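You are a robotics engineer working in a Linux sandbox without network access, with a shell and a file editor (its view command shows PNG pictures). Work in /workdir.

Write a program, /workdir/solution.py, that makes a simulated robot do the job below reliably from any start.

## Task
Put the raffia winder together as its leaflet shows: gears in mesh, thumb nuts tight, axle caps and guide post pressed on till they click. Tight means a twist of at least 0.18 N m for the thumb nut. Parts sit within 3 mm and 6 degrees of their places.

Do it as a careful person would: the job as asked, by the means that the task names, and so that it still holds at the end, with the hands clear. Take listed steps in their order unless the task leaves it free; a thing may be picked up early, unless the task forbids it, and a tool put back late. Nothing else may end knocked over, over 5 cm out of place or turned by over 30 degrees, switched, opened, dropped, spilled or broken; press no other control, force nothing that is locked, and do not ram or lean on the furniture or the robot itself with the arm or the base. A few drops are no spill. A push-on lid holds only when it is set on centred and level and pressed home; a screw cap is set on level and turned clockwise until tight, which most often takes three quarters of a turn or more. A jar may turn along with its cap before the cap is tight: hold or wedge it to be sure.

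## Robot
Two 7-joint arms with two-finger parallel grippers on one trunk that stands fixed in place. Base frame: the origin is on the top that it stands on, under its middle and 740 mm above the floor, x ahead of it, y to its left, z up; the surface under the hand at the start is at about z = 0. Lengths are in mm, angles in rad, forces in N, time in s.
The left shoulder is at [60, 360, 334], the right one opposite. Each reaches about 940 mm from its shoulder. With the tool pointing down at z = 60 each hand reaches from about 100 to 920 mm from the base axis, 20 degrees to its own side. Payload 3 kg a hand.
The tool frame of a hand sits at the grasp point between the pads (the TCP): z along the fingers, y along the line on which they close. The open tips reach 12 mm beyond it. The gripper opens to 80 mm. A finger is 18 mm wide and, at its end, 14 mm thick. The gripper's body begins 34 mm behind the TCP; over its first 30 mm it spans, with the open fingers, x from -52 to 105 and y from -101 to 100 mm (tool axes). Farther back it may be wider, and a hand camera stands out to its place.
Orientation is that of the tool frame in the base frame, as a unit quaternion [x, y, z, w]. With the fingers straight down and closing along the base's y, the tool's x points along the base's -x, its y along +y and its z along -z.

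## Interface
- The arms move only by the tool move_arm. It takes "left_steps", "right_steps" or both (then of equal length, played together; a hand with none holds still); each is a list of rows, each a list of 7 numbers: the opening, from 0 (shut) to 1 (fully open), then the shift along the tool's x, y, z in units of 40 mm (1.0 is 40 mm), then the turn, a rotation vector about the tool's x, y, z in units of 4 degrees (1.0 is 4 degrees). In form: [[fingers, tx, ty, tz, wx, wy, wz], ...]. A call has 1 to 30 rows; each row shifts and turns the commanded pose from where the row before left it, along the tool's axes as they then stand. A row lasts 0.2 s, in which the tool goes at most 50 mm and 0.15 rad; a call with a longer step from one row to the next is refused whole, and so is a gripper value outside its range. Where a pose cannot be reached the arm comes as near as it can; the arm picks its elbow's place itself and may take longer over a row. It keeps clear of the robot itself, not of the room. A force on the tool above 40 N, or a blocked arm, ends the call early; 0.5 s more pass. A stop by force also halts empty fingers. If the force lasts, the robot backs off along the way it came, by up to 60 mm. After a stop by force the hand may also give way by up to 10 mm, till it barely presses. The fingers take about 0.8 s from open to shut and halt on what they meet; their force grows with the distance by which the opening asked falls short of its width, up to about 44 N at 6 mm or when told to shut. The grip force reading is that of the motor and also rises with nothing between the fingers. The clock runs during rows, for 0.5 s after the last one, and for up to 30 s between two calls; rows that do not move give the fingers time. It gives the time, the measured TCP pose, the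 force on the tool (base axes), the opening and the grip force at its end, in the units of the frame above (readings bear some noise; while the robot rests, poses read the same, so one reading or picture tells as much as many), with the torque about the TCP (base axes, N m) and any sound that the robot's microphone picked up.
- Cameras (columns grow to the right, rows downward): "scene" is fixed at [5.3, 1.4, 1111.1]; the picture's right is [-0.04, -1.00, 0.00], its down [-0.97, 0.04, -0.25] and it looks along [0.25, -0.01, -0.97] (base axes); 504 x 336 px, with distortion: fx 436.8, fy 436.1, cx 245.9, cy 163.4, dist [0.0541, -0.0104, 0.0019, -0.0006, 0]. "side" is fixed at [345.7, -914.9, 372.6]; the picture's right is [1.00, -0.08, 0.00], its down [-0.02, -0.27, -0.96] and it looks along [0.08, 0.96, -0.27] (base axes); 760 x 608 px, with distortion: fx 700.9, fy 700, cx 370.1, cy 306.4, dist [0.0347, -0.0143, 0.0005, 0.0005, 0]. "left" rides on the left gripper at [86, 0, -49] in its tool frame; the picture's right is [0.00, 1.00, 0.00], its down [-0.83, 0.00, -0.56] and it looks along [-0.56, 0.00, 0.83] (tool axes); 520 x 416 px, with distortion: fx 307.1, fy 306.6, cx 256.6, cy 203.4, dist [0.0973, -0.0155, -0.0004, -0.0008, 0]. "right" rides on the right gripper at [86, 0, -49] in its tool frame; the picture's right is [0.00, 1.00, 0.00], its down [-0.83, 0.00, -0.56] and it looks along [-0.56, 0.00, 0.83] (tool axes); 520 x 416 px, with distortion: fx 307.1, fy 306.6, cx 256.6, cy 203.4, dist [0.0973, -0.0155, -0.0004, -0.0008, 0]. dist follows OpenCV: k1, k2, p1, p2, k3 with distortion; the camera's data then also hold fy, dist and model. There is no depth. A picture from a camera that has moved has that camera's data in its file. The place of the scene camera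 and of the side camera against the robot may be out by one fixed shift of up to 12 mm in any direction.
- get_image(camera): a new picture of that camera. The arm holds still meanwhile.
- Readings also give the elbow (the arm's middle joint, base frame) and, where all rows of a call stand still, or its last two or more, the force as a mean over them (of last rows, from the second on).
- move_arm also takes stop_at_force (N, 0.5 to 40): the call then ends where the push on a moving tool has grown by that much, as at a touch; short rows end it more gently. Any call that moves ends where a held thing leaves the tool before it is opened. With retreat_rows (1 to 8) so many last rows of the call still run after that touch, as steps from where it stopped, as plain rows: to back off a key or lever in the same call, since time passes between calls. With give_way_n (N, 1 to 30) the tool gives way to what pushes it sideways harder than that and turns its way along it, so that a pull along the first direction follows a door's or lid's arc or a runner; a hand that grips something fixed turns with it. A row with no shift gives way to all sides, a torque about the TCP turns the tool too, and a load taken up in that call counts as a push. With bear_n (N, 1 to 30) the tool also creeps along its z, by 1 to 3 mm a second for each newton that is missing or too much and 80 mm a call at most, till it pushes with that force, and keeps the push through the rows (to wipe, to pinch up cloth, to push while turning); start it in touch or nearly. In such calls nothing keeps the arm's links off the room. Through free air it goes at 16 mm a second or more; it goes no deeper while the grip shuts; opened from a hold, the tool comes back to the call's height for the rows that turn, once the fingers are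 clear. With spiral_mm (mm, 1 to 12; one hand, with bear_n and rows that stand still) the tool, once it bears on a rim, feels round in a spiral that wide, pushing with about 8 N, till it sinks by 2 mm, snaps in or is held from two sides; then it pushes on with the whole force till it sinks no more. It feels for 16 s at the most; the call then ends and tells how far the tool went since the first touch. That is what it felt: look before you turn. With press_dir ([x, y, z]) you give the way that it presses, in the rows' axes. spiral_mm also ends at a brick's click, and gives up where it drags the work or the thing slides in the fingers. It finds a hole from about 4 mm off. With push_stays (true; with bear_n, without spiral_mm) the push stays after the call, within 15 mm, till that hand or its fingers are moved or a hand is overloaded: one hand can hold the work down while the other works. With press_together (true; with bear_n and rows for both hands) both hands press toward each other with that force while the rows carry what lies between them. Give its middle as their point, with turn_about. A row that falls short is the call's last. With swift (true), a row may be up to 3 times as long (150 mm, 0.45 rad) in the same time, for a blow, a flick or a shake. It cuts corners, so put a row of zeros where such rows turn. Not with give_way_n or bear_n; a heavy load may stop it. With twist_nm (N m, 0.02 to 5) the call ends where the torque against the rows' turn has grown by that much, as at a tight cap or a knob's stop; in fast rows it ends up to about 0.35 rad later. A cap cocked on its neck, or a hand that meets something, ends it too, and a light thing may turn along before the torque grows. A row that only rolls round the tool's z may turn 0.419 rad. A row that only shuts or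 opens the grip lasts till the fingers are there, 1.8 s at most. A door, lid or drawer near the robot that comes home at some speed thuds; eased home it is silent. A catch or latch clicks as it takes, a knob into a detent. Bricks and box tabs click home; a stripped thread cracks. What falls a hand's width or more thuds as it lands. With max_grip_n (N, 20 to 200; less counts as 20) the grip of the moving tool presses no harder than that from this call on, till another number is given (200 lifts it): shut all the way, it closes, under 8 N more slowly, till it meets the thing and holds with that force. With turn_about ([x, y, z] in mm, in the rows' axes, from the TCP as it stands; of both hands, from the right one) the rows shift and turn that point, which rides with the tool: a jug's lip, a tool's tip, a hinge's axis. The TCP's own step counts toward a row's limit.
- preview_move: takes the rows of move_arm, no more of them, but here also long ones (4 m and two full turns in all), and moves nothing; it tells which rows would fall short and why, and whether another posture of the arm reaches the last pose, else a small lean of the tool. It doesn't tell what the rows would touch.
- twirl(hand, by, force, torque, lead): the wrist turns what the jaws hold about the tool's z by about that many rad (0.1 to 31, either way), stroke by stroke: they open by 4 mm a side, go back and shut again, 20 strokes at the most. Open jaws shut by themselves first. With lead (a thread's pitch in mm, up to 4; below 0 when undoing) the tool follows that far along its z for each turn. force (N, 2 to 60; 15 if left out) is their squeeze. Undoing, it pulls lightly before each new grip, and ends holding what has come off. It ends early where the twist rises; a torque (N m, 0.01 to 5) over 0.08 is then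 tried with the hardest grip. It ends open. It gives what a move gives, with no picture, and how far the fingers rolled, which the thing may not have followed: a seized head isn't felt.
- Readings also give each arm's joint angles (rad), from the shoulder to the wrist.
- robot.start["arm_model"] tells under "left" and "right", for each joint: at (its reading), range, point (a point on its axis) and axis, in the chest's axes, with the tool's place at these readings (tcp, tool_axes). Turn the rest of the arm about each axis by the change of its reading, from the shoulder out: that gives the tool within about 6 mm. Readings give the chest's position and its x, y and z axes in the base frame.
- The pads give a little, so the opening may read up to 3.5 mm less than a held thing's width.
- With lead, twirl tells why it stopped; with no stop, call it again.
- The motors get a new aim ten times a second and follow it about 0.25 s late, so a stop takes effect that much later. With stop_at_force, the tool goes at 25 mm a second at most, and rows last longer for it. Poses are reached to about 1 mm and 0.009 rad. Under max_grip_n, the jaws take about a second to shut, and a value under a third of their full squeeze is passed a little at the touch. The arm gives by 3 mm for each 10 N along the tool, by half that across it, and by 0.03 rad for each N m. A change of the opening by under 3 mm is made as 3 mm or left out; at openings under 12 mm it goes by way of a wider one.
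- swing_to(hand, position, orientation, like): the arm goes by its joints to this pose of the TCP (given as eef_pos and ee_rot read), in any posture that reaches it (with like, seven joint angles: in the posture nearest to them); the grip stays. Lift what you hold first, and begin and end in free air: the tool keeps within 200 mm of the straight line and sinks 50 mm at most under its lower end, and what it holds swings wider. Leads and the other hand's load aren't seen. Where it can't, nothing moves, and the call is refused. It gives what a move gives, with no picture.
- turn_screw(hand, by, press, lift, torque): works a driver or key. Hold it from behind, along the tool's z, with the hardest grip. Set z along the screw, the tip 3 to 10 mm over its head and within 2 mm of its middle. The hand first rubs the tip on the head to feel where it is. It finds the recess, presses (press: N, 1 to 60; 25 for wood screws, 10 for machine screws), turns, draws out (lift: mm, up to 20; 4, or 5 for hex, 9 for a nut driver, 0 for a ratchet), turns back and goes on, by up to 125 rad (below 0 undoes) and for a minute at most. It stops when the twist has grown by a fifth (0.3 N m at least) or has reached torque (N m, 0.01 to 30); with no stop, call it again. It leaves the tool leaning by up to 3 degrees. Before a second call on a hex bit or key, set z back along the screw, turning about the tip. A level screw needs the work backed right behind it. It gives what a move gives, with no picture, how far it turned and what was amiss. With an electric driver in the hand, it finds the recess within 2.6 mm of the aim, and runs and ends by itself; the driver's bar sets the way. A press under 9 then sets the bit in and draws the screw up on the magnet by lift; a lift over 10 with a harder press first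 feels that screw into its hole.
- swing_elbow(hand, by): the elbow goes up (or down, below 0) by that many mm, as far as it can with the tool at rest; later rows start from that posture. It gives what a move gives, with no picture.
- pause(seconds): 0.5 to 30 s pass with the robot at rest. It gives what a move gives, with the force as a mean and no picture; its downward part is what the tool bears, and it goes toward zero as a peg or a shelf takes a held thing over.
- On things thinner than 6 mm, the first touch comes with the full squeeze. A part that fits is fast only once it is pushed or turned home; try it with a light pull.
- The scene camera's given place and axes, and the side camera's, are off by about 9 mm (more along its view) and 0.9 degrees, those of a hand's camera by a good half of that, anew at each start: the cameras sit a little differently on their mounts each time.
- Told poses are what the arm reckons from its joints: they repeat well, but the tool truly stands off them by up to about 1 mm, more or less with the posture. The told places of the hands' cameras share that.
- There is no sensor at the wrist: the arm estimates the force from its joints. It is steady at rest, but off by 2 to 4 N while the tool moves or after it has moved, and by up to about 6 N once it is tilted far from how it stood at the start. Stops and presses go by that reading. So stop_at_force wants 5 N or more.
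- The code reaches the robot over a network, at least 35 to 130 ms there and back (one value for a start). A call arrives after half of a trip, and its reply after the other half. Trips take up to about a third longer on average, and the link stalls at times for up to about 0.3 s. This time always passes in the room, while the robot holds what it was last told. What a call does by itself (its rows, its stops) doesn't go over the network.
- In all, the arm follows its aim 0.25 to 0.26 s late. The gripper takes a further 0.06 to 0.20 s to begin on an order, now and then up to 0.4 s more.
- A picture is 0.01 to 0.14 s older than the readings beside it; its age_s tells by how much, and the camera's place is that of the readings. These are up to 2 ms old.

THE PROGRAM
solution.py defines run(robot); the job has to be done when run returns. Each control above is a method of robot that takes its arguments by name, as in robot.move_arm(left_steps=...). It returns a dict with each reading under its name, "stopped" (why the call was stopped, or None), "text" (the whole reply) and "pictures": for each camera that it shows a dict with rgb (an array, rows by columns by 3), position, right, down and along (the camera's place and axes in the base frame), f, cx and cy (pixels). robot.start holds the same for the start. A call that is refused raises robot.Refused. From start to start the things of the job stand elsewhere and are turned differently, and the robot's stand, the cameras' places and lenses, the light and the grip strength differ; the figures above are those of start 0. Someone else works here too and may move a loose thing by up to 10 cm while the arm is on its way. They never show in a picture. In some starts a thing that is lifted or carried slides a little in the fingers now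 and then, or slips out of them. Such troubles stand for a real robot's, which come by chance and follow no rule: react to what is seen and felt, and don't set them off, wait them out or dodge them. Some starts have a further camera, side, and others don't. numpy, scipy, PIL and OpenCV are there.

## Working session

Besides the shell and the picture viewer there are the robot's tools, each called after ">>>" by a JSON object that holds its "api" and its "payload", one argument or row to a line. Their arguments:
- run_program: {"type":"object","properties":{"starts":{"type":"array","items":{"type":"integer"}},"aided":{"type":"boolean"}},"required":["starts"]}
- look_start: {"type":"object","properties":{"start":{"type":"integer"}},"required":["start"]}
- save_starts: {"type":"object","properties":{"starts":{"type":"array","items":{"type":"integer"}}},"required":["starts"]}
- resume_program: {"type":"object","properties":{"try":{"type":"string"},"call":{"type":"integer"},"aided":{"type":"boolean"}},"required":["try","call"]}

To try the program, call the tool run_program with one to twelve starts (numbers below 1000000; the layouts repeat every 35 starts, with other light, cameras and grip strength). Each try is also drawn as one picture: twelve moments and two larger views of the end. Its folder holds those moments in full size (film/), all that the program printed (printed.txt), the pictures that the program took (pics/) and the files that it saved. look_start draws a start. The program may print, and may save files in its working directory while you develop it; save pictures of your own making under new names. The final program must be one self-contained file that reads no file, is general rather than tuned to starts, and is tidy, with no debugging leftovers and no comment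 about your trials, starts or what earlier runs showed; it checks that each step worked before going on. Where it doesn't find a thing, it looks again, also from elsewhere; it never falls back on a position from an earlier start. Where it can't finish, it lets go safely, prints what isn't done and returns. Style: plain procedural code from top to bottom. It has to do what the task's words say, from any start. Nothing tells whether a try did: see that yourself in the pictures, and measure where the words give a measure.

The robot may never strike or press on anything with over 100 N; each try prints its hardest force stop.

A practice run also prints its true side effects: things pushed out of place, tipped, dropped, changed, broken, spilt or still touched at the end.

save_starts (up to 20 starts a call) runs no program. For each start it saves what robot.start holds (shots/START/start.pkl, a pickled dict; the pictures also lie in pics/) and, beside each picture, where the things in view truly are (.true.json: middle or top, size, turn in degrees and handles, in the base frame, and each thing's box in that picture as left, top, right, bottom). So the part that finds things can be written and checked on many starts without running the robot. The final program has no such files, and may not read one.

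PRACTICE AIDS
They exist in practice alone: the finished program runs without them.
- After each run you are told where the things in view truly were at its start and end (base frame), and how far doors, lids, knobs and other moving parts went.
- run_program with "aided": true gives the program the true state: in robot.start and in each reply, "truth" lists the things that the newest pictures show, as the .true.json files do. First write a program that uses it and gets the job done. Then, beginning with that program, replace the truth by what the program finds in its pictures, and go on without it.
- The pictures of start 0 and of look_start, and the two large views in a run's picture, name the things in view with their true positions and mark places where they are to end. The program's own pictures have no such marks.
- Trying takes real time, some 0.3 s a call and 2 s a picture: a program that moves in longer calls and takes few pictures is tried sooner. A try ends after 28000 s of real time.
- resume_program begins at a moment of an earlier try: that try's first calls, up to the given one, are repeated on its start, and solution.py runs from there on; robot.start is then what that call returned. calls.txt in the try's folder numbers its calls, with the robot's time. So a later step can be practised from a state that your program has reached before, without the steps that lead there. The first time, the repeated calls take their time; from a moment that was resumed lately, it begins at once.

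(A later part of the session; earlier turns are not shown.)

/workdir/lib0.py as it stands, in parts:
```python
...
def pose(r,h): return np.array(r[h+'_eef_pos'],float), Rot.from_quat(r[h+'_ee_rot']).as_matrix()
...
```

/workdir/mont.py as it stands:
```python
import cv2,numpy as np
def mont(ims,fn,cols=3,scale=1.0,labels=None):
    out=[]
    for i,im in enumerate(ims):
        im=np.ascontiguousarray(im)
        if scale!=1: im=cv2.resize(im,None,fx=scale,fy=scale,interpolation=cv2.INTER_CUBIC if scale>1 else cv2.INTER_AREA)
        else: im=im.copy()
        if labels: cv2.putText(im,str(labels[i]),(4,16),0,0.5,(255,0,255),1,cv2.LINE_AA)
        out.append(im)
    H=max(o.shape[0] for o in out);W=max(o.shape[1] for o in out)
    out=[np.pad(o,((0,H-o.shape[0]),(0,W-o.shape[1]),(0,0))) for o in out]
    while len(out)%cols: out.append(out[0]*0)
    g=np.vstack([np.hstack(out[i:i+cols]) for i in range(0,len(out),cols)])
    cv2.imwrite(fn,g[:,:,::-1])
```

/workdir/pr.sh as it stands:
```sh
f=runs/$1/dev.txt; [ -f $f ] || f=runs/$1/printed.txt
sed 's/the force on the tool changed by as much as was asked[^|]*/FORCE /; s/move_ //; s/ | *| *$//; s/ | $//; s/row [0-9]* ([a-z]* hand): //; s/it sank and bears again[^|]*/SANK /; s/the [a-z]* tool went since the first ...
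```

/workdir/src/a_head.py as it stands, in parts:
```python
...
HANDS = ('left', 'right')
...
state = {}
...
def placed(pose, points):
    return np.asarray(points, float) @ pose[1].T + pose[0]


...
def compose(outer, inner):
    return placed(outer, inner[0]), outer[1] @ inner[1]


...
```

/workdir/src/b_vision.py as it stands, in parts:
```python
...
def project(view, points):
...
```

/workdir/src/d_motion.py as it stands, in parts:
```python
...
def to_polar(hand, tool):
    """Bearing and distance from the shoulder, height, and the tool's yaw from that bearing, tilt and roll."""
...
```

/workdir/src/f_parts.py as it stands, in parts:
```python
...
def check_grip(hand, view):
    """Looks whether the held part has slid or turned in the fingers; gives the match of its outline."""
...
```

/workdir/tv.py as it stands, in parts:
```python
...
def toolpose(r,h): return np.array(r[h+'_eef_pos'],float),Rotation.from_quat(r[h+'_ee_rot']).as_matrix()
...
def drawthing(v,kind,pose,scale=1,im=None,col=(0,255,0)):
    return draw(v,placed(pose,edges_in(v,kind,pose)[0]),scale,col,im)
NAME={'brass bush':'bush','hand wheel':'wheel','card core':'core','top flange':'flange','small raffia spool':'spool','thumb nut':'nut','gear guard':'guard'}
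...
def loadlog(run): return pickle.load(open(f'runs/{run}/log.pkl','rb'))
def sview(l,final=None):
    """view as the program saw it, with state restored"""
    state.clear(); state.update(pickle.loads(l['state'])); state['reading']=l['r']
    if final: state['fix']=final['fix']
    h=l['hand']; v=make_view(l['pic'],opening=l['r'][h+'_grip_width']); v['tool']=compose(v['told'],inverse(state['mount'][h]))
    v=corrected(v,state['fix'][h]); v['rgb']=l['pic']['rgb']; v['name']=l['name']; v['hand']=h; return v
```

```bash
cd /workdir && export OMP_NUM_THREADS=1 OPENBLAS_NUM_THREADS=1 && cat >> tv.py <<'EOF'
def nview(run,l):
    """view with state restored and the camera calibrated anew"""
    F=pickle.load(open('fix24.pkl','rb'));s=int(run.split('start')[1])
    if not run.startswith('024'): return sview(l)
    v=sview(l,dict(fix={h:F[s,h][0] for h in HANDS}));state['kit']={h:F[s,h][1] for h in HANDS};return v
def crop(v,im,centre,scale,half=110):
    u=(project(v,np.array(centre))*scale).astype(int);h=int(half*scale)
    im=np.pad(im,((h,h),(h,h),(0,0)));u=np.clip(u,0,[im.shape[1]-2*h,im.shape[0]-2*h]);return im[u[1]:u[1]+2*h,u[0]:u[0]+2*h]
def nearest_truth(l,kind,pos):
    T=l['truth'];T=T['things'] if isinstance(T,dict) else T or []
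    T=[x for x in T if NAME.get(x['name'],x['name'])==kind]
    return min(T,key=lambda x:np.linalg.norm(np.array(x['centre'])-pos)) if T else None
EOF
cat > t1.py <<'EOF'
from tv import *
from collections import defaultdict
R=defaultdict(list);ims=[];names=[]
for s in range(1,13):
    run=f'024_start{s}'
    for l in loadlog(run):
        h=l['hand'];st=pickle.loads(l['state'])
        if not st['load'][h]: continue
        v=nview(run,l);load=state['load'][h];k=load['kind'];g0=load['grip']
        m=check_grip(h,v);pose=compose(v['tool'],load['grip'])
        x=nearest_truth(l,k,pose[0]);R[k].append(round(float(m),2))
        if (m<0.3 or k=='guard' or np.linalg.norm(load['grip'][0]-g0[0])>2) and len(ims)<24:
            ims.append(crop(v,drawthing(v,k,pose,1.5),placed(pose,[0,0,10]) if k!='guard' else v['tool'][0],1.5,100 if k!='guard' else 100));names.append(f"{s} {l['name']} {m:.2f} t{x and x['tilt']} {np.linalg.norm(load['grip'][0]-g0[0]):.0f}")
for k in R: print(k,sorted(R[k]))
mont(ims,'v/a.png',6,1,names)
EOF
python t1.py
```

```text
bush [-0.05, -0.04, -0.01, -0.01, -0.01, -0.0, 0.02, 0.04, 0.04, 0.05, 0.12, 0.2, 0.37, 0.42, 0.42, 0.45, 0.47, 0.48, 0.49, 0.53, 0.54, 0.54, 0.55, 0.57, 0.57, 0.57, 0.57, 0.59, 0.59, 0.59, 0.59, 0.6, 0.61, 0.62, 0.62, 0.63, 0.64, 0.66, 0.67, 0.67, 0.7, 0.7, 0.71, 0.71, 0.73, 0.74, 0.75, 0.76, 0.8, 0.81, 0.82]
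core [0.44, 0.54, 0.59, 0.6, 0.61, 0.61]
small gear [0.27, 0.32, 0.35, 0.42, 0.46, 0.46, 0.5, 0.51, 0.58, 0.58, 0.59, 0.6, 0.63, 0.65]
middle gear [0.11, 0.25, 0.45, 0.47, 0.54, 0.55, 0.57, 0.58, 0.59, 0.6, 0.6, 0.64, 0.69, 0.81]
large gear [0.41, 0.42, 0.48, 0.5, 0.51, 0.53, 0.54, 0.54, 0.66, 0.68, 0.68, 0.68, 0.78]
pillar [0.39, 0.58, 0.61, 0.63, 0.67, 0.68, 0.7, 0.71, 0.71, 0.72, 0.73, 0.73, 0.73, 0.74, 0.75, 0.76, 0.77, 0.77, 0.79, 0.79, 0.79, 0.8, 0.81, 0.81]
guard [0.18, 0.23, 0.4, 0.52, 0.54, 0.62, 0.62]
nut [-0.07, -0.07, -0.03, -0.01, 0.01, 0.11, 0.43, 0.47, 0.49, 0.5, 0.62, 0.67, 0.68, 0.7]
wheel [0.63, 0.67, 0.72, 0.72, 0.77, 0.79]
reel [0.44, 0.54, 0.58, 0.61, 0.64]
flange [0.64, 0.64, 0.66, 0.69]
cap [-0.05, 0.09, 0.52, 0.55, 0.57, 0.59, 0.61, 0.68, 0.72, 0.73, 0.77, 0.81]
spool [0.37, 0.38, 0.4, 0.49]
post [0.35, 0.36, 0.37, 0.37]
```

View /workdir/v/a.png

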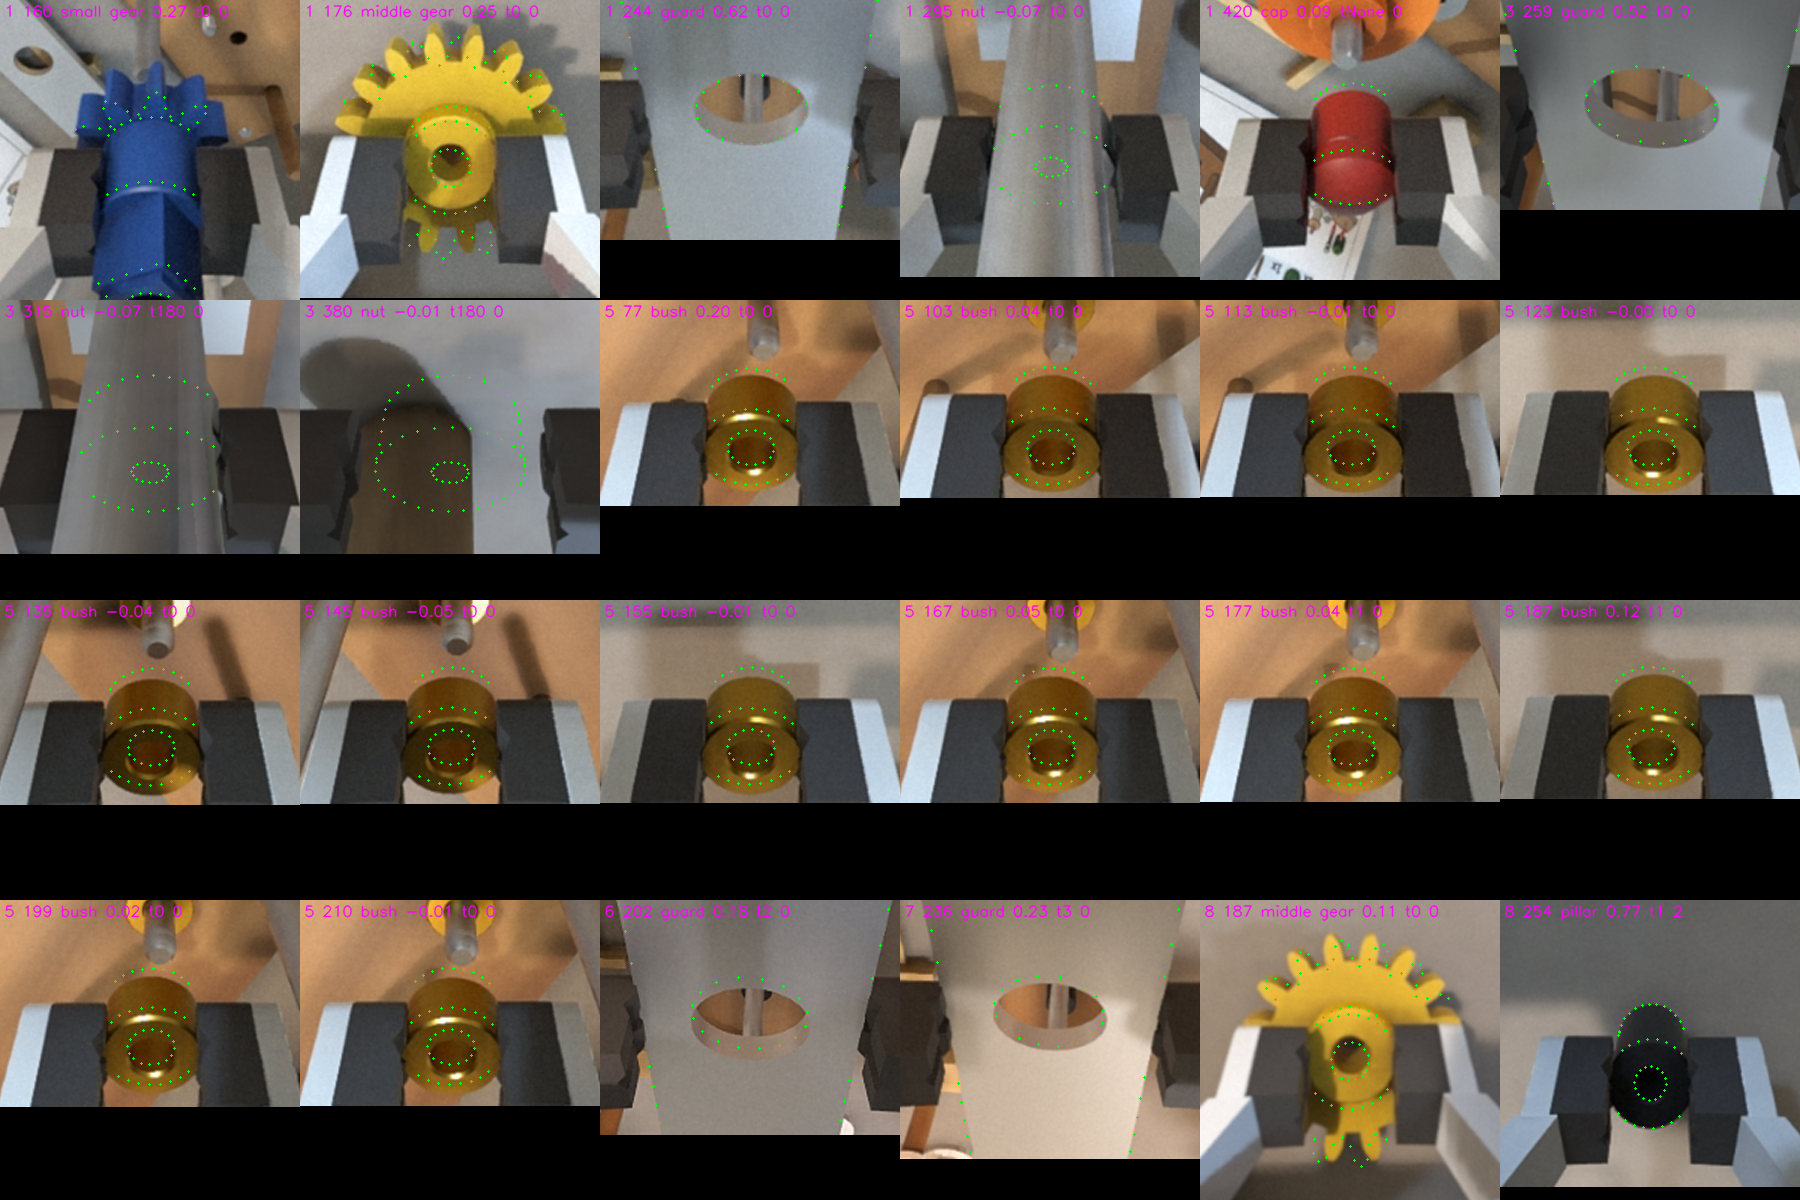

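```bash
cd /workdir && sh pr.sh 024_start12 190 | sed -n '/===== 6/,$p' | awk '/PREVIEW/{n++; if(n>3) next} {print}' | head -50; cat > t1.py <<'EOF'
from tv import *
ims=[];names=[]
for run,kind,a,b in (('024_start12','pillar',171,400),('024_start3','nut',303,313),('024_start6','large gear',204,400)):
    for l in loadlog(run):
        n=int(l['name'].split()[0])
        if not a<=n<=b: continue
        T=l['truth'];T=T['things'] if isinstance(T,dict) else T
        for x in T:
            if NAME.get(x['name'],x['name'])==kind and x['tilt']>5:
                print(run,n,{k:v for k,v in x.items()})
                v=nview(run,l);ims.append(crop(v,cv2.resize(v['rgb'],None,fx=3,fy=3,interpolation=cv2.INTER_CUBIC),x['centre'],3,55));names.append(f'{run} {n}')
mont(ims,'v/a.png',4,1,names)
EOF
python t1.py
```

```text
[147] ===== 6 pillar t 266.4
[154] pick pillar [227.2 170.6 -0. ] r555 y17 t0 ro0 score 0.76 True w 17.0 err [0.2 0.6 -0.1] tilt 0
[157] grip 0.7 moved [-0.1 0.5 -0.1] [0. 0. -0.] err [-0.2 0.2 -0.5] tilt 0
[157] over r537 y8 t-0 ro-0 seat [385.1 67.5 18.3] shift [-0.2 0.2 0.3]
[159] lowered True 18.2 off [0.6 0.6]
[162] on pin [0.4 0.1 -0.1] yaw -29.9 match 0.73 err [0.5 0.7 0.2] tilt 0
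[162] confirm True seat yaw -29.9
[162] ===== 7 pillar t 290.9
[171] pick pillar [669.3 259. -0.3] l617 y-66 t-15 ro0 score 0.72 True w 17.0 err [-0.7 0. -0.4] tilt 0
[174] grip 0.64 moved [-0.1 -0.1 -0.2] [-0. 0. 0.] err [0.5 0.7 -0.3] tilt 0
[175] l [280.1 -58.6 31.3] F [0. 0.9 2.3] Mz -0.09 w 17.0 | FORCE
[177] set down [280.4 -58.9 0. ]
[178] PREVIEW left hand would fall short: row 4, 5 (row 4: joint 5, 6 at its end (1 is at the shoulder); short by 1.0 mm and 0.052 rad; another posture of the arm reaches the
[179] PREVIEW left hand would fall short: row 7, 9 (row 7: joint 5, 6 at its end (1 is at the shoulder); short by 2.0 mm and 0.07 rad; another posture of the arm reaches the 
[180] PREVIEW left hand would fall short: row 12, 13 (row 12: joint 5, 6 at its end (1 is at the shoulder); short by 23.0 mm and 0.0 rad; another posture of the arm reaches t
[181] pick pillar [280.4 -58.9 0. ] l473 y47 t0 ro0 score 1 False w 26.0 err [0.4 4.1 -31.1] tilt 0
[185] pick pillar [280.4 -58.9 0. ] l473 y17 t0 ro0 score 1 False w 26.0 err [0.4 4.1 -31.1] tilt 0
[229] pick pillar [280.4 -58.9 0. ] r373 y-39 t0 ro0 score 1 False w 26.0 err [0.4 4.1 -31.1] tilt 0
[273] pick pillar [280.4 -58.9 0. ] r373 y-9 t0 ro0 score 1 False w 26.0 err [0.4 4.1 -31.1] tilt 0
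[277] pick pillar [280.4 -58.9 0. ] l473 y77 t0 ro0 score 1 False w 26.0 err [0.4 4.1 -31.1] tilt 0
[281] pick pillar [280.4 -58.9 0. ] l473 y-13 t0 ro0 score 1 False w 26.0 err [0.4 4.1 -31.1] tilt 0
[285] pick pillar [280.4 -58.9 0. ] l473 y-103 t0 ro0 score 1 False w 26.0 err [0.4 4.1 -31.1] tilt 0
[329] pick pillar [280.4 -58.9 0. ] r373 y-69 t0 ro0 score 1 False w 26.0 err [0.4 4.1 -31.1] tilt 0
[333] pick pillar [280.4 -58.9 0. ] l473 y-73 t0 ro0 score 1 False w 26.0 err [0.4 4.1 -31.1] tilt 0
Stopped: the pillar does not stay in the fingers. Not fitted: pillar, guard, nut, nut, wheel, reel, core, flange, cap, cap, spool, post
[373] end t 331.1 cpu 74
024_start3 306 {'name': 'thumb nut', 'centre': [461.0, -376.0, 7.0], 'size': [26.0, 26.0, 14.0], 'yaw': -22.0, 'tilt': 180, 'foot_top_z': [0.0, 14.0]}
024_start3 309 {'name': 'thumb nut', 'centre': [461.0, -376.0, 7.0], 'size': [26.0, 26.0, 14.0], 'yaw': -22.0, 'tilt': 180, 'foot_top_z': [0.0, 14.0]}
```

View /workdir/v/a.png

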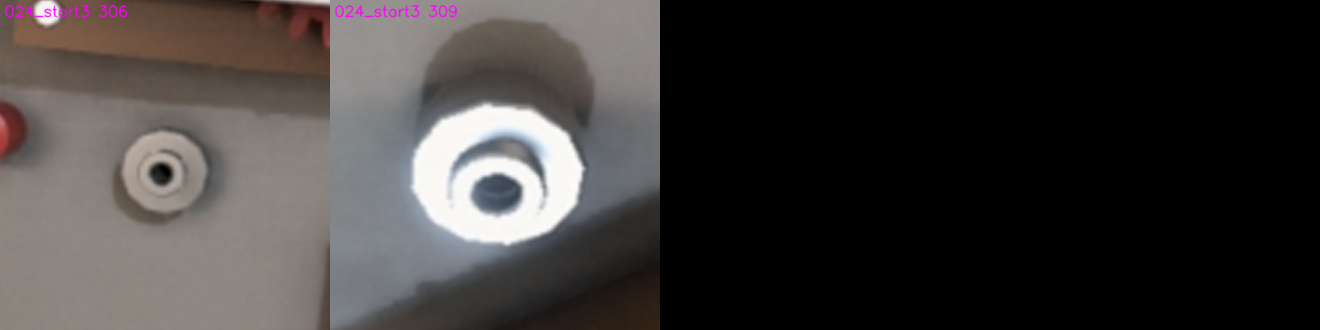

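```bash
cd /workdir; sh pr.sh 024_start9 170 | grep -B3 -A8 "thud"; cat > t1.py <<'EOF'
from tv import *
for l in loadlog('024_start12')[-6:]:
    h=l['hand'];print(l['name'],h,np.array(l['r'][h+'_joint angles']),to_polar(h,toolpose(l['r'],h)),l['r'][h+'_elbow'])
st=pickle.load(open('shots/0/start.pkl','rb'))
print(st['arm_model']['left'])
EOF
python t1.py; cat kin.py | head -60; sed -n 172,182p runs/024_start12/calls.txt | cut -c1-250
```

```text
[162] confirm True seat yaw 93.4
[162] ===== 6 pillar t 285.7
[168] pick pillar [171.7 55.7 0. ] r431 y-15 t0 ro0 score 0.8 True w 17.2 err [-0.3 -0.3 -0. ] tilt 0
[170] r [383.4 16.1 129.6] F [-2.4 1. -0.2] Mz -0.1 w 0.0 | the held thing left the tool; the commanded pose is now the meas | heard: thud
Looking for it again: the pillar slipped from the fingers.
[177] pick pillar [205.3 179.4 0.2] r560 y-45 t0 ro0 score 0.74 True w 16.8 err [-0.7 -0.6 0.1] tilt 0
[180] grip 0.74 moved [0.1 -0.1 0.1] [-0. -0. 0.] err [-0.9 0.3 0.6] tilt 0
[180] over r497 y10 t0 ro-0 seat [384.2 16.5 18.4] shift [0. -0.1 0.4]
[183] lowered True 18.0 off [0.8 0.1]
[186] on pin [0.5 -0. 0.3] yaw 30.2 match 0.74 err [-0.3 -0.6 0.6] tilt 0
[186] confirm True seat yaw 30.2
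[186] ===== 7 pillar t 321.8
147 large gear right [-0.02  0.36  0.76  2.3  -0.36  1.04  0.09] [ 40.73 431.26 113.    12.26  24.69   0.18] [228.8, -308.0, 608.0]
151 pillar right [ 0.88  0.45  0.37  2.19 -0.3   0.54 -0.1 ] [ 72.57 554.46  88.9   17.59  -0.     0.16] [169.1, -181.1, 584.0]
157 pillar right [ 0.66  0.35  0.25  2.27 -0.19  0.53  0.  ] [ 52.73 537.05 106.7    7.52  -0.12  -0.47] [193.1, -230.1, 602.9]
162 pillar right [ 0.66  0.39  0.24  2.26 -0.2   0.51  0.02] [ 52.75 537.79  92.9    7.15   0.02  -0.26] [200.9, -225.0, 596.1]
168 pillar left [ 0.12  0.53  0.01  2.03  0.46  0.53 -1.58] [ -8.62 612.11  87.9  -66.57 -14.57  -0.09] [290.1, 331.9, 564.0]
174 pillar left [ 0.99  0.57  0.34  2.11  2.21 -0.45 -1.56] [-62.43 475.73  62.1   32.51 -15.21   0.02] [167.1, 147.2, 557.2]
{'at': [0.23457, 0.22934, 0.08796, 1.69262, -0.01972, 1.22278, 0.32865], 'range': [[-2.86234, 2.86234], [-1.72788, 1.72788], [-2.86234, 2.86234], [0.10472, 3.03687], [-2.86234, 2.86234], [-0.57596, 3.12414], [-3.64774, 2.07694]], 'point': [[60.0, 360.0, 0.0], [60.0, 360.0, 0.0], [129.9, 343.3, 307.8], [206.0, 317.7, 289.1], [574.9, 194.2, 234.7], [574.9, 194.2, 234.7], [658.0, 165.9, 127.5]], 'axis': [[0.0, 0.0, -1.0], [0.2324, 0.9726, 0.0], [-0.2212, 0.0528, -0.9738], [0.3146, 0.949, -0.02], [-0.8894, 0.3021, 0.3432], [0.3211, 0.947, -0.0015], [0.0028, 0.0007, 1.0]], 'slides': [False, False, False, False, False, False, False], 'tcp': [657.7, 165.8, 27.5], 'tool_axes': [[-1.0, -0.0018, 0.0028], [-0.0018, 1.0, -0.0007], [-0.0028, -0.0007, -1.0]]}
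from lib0 import *
def skew(a): return np.array([[0,-a[2],a[1]],[a[2],0,-a[0]],[-a[1],a[0],0.]])
def rot(v): return cv2.Rodrigues(np.asarray(v,float))[0]
def rotvec(R): return Rot.from_matrix(R).as_rotvec()
def arm(start,h):
    m=start['arm_model'][h]; c=np.array(start['chest position'])
    ax=np.array(m['axis']); ax/=np.linalg.norm(ax,axis=1)[:,None]
    return dict(at=np.array(m['at']),lim=np.array(m['range']),pt=np.array(m['point'])+c,ax=ax,tcp=np.array(m['tcp'])+c,R=Rot.from_matrix(np.array(m['tool_axes']).T).as_matrix())
def fk(A,q):
    R=np.eye(3);t=np.zeros(3);P=[];X=[]
    for i in range(7):
        p=R@A['pt'][i]+t;a=R@A['ax'][i];P.append(p);X.append(a)
        Q=rot(a*(q[i]-A['at'][i]));R=Q@R;t=Q@(t-p)+p
    return R@A['tcp']+t,R@A['R'],np.array(P),np.array(X)
def ik(A,p,R,q,it=60,m=0.03):
    q=np.array(q,float)
    for _ in range(it):
        p0,R0,P,X=fk(A,q)
        e=np.r_[(p-p0)/300,rotvec(R@R0.T)]
        J=np.vstack([np.cross(X,p0-P).T/300,X.T,np.eye(7)[2]*0.05])
        e=np.r_[e,-q[2]*0.05]
        d=np.linalg.solve(J.T@J+1e-4*np.eye(7),J.T@e)
        d*=min(1,0.4/np.abs(d).max())
        q=np.clip(q+d,A['lim'][:,0]+m,A['lim'][:,1]-m)
        if np.abs(d).max()<1e-4: break
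    p0,R0,P,X=fk(A,q)
    return q,np.linalg.norm(p-p0)+300*np.linalg.norm(rotvec(R@R0.T))
172 319.4 s preview_move
173 325.2 s move_arm
174 325.4 s get_image
175 328.2 s move_arm
176 329.7 s move_arm
177 331.1 s move_arm
178 331.8 s preview_move
179 331.9 s preview_move
180 332.1 s preview_move
181 332.2 s preview_move
182 333.0 s preview_move
```

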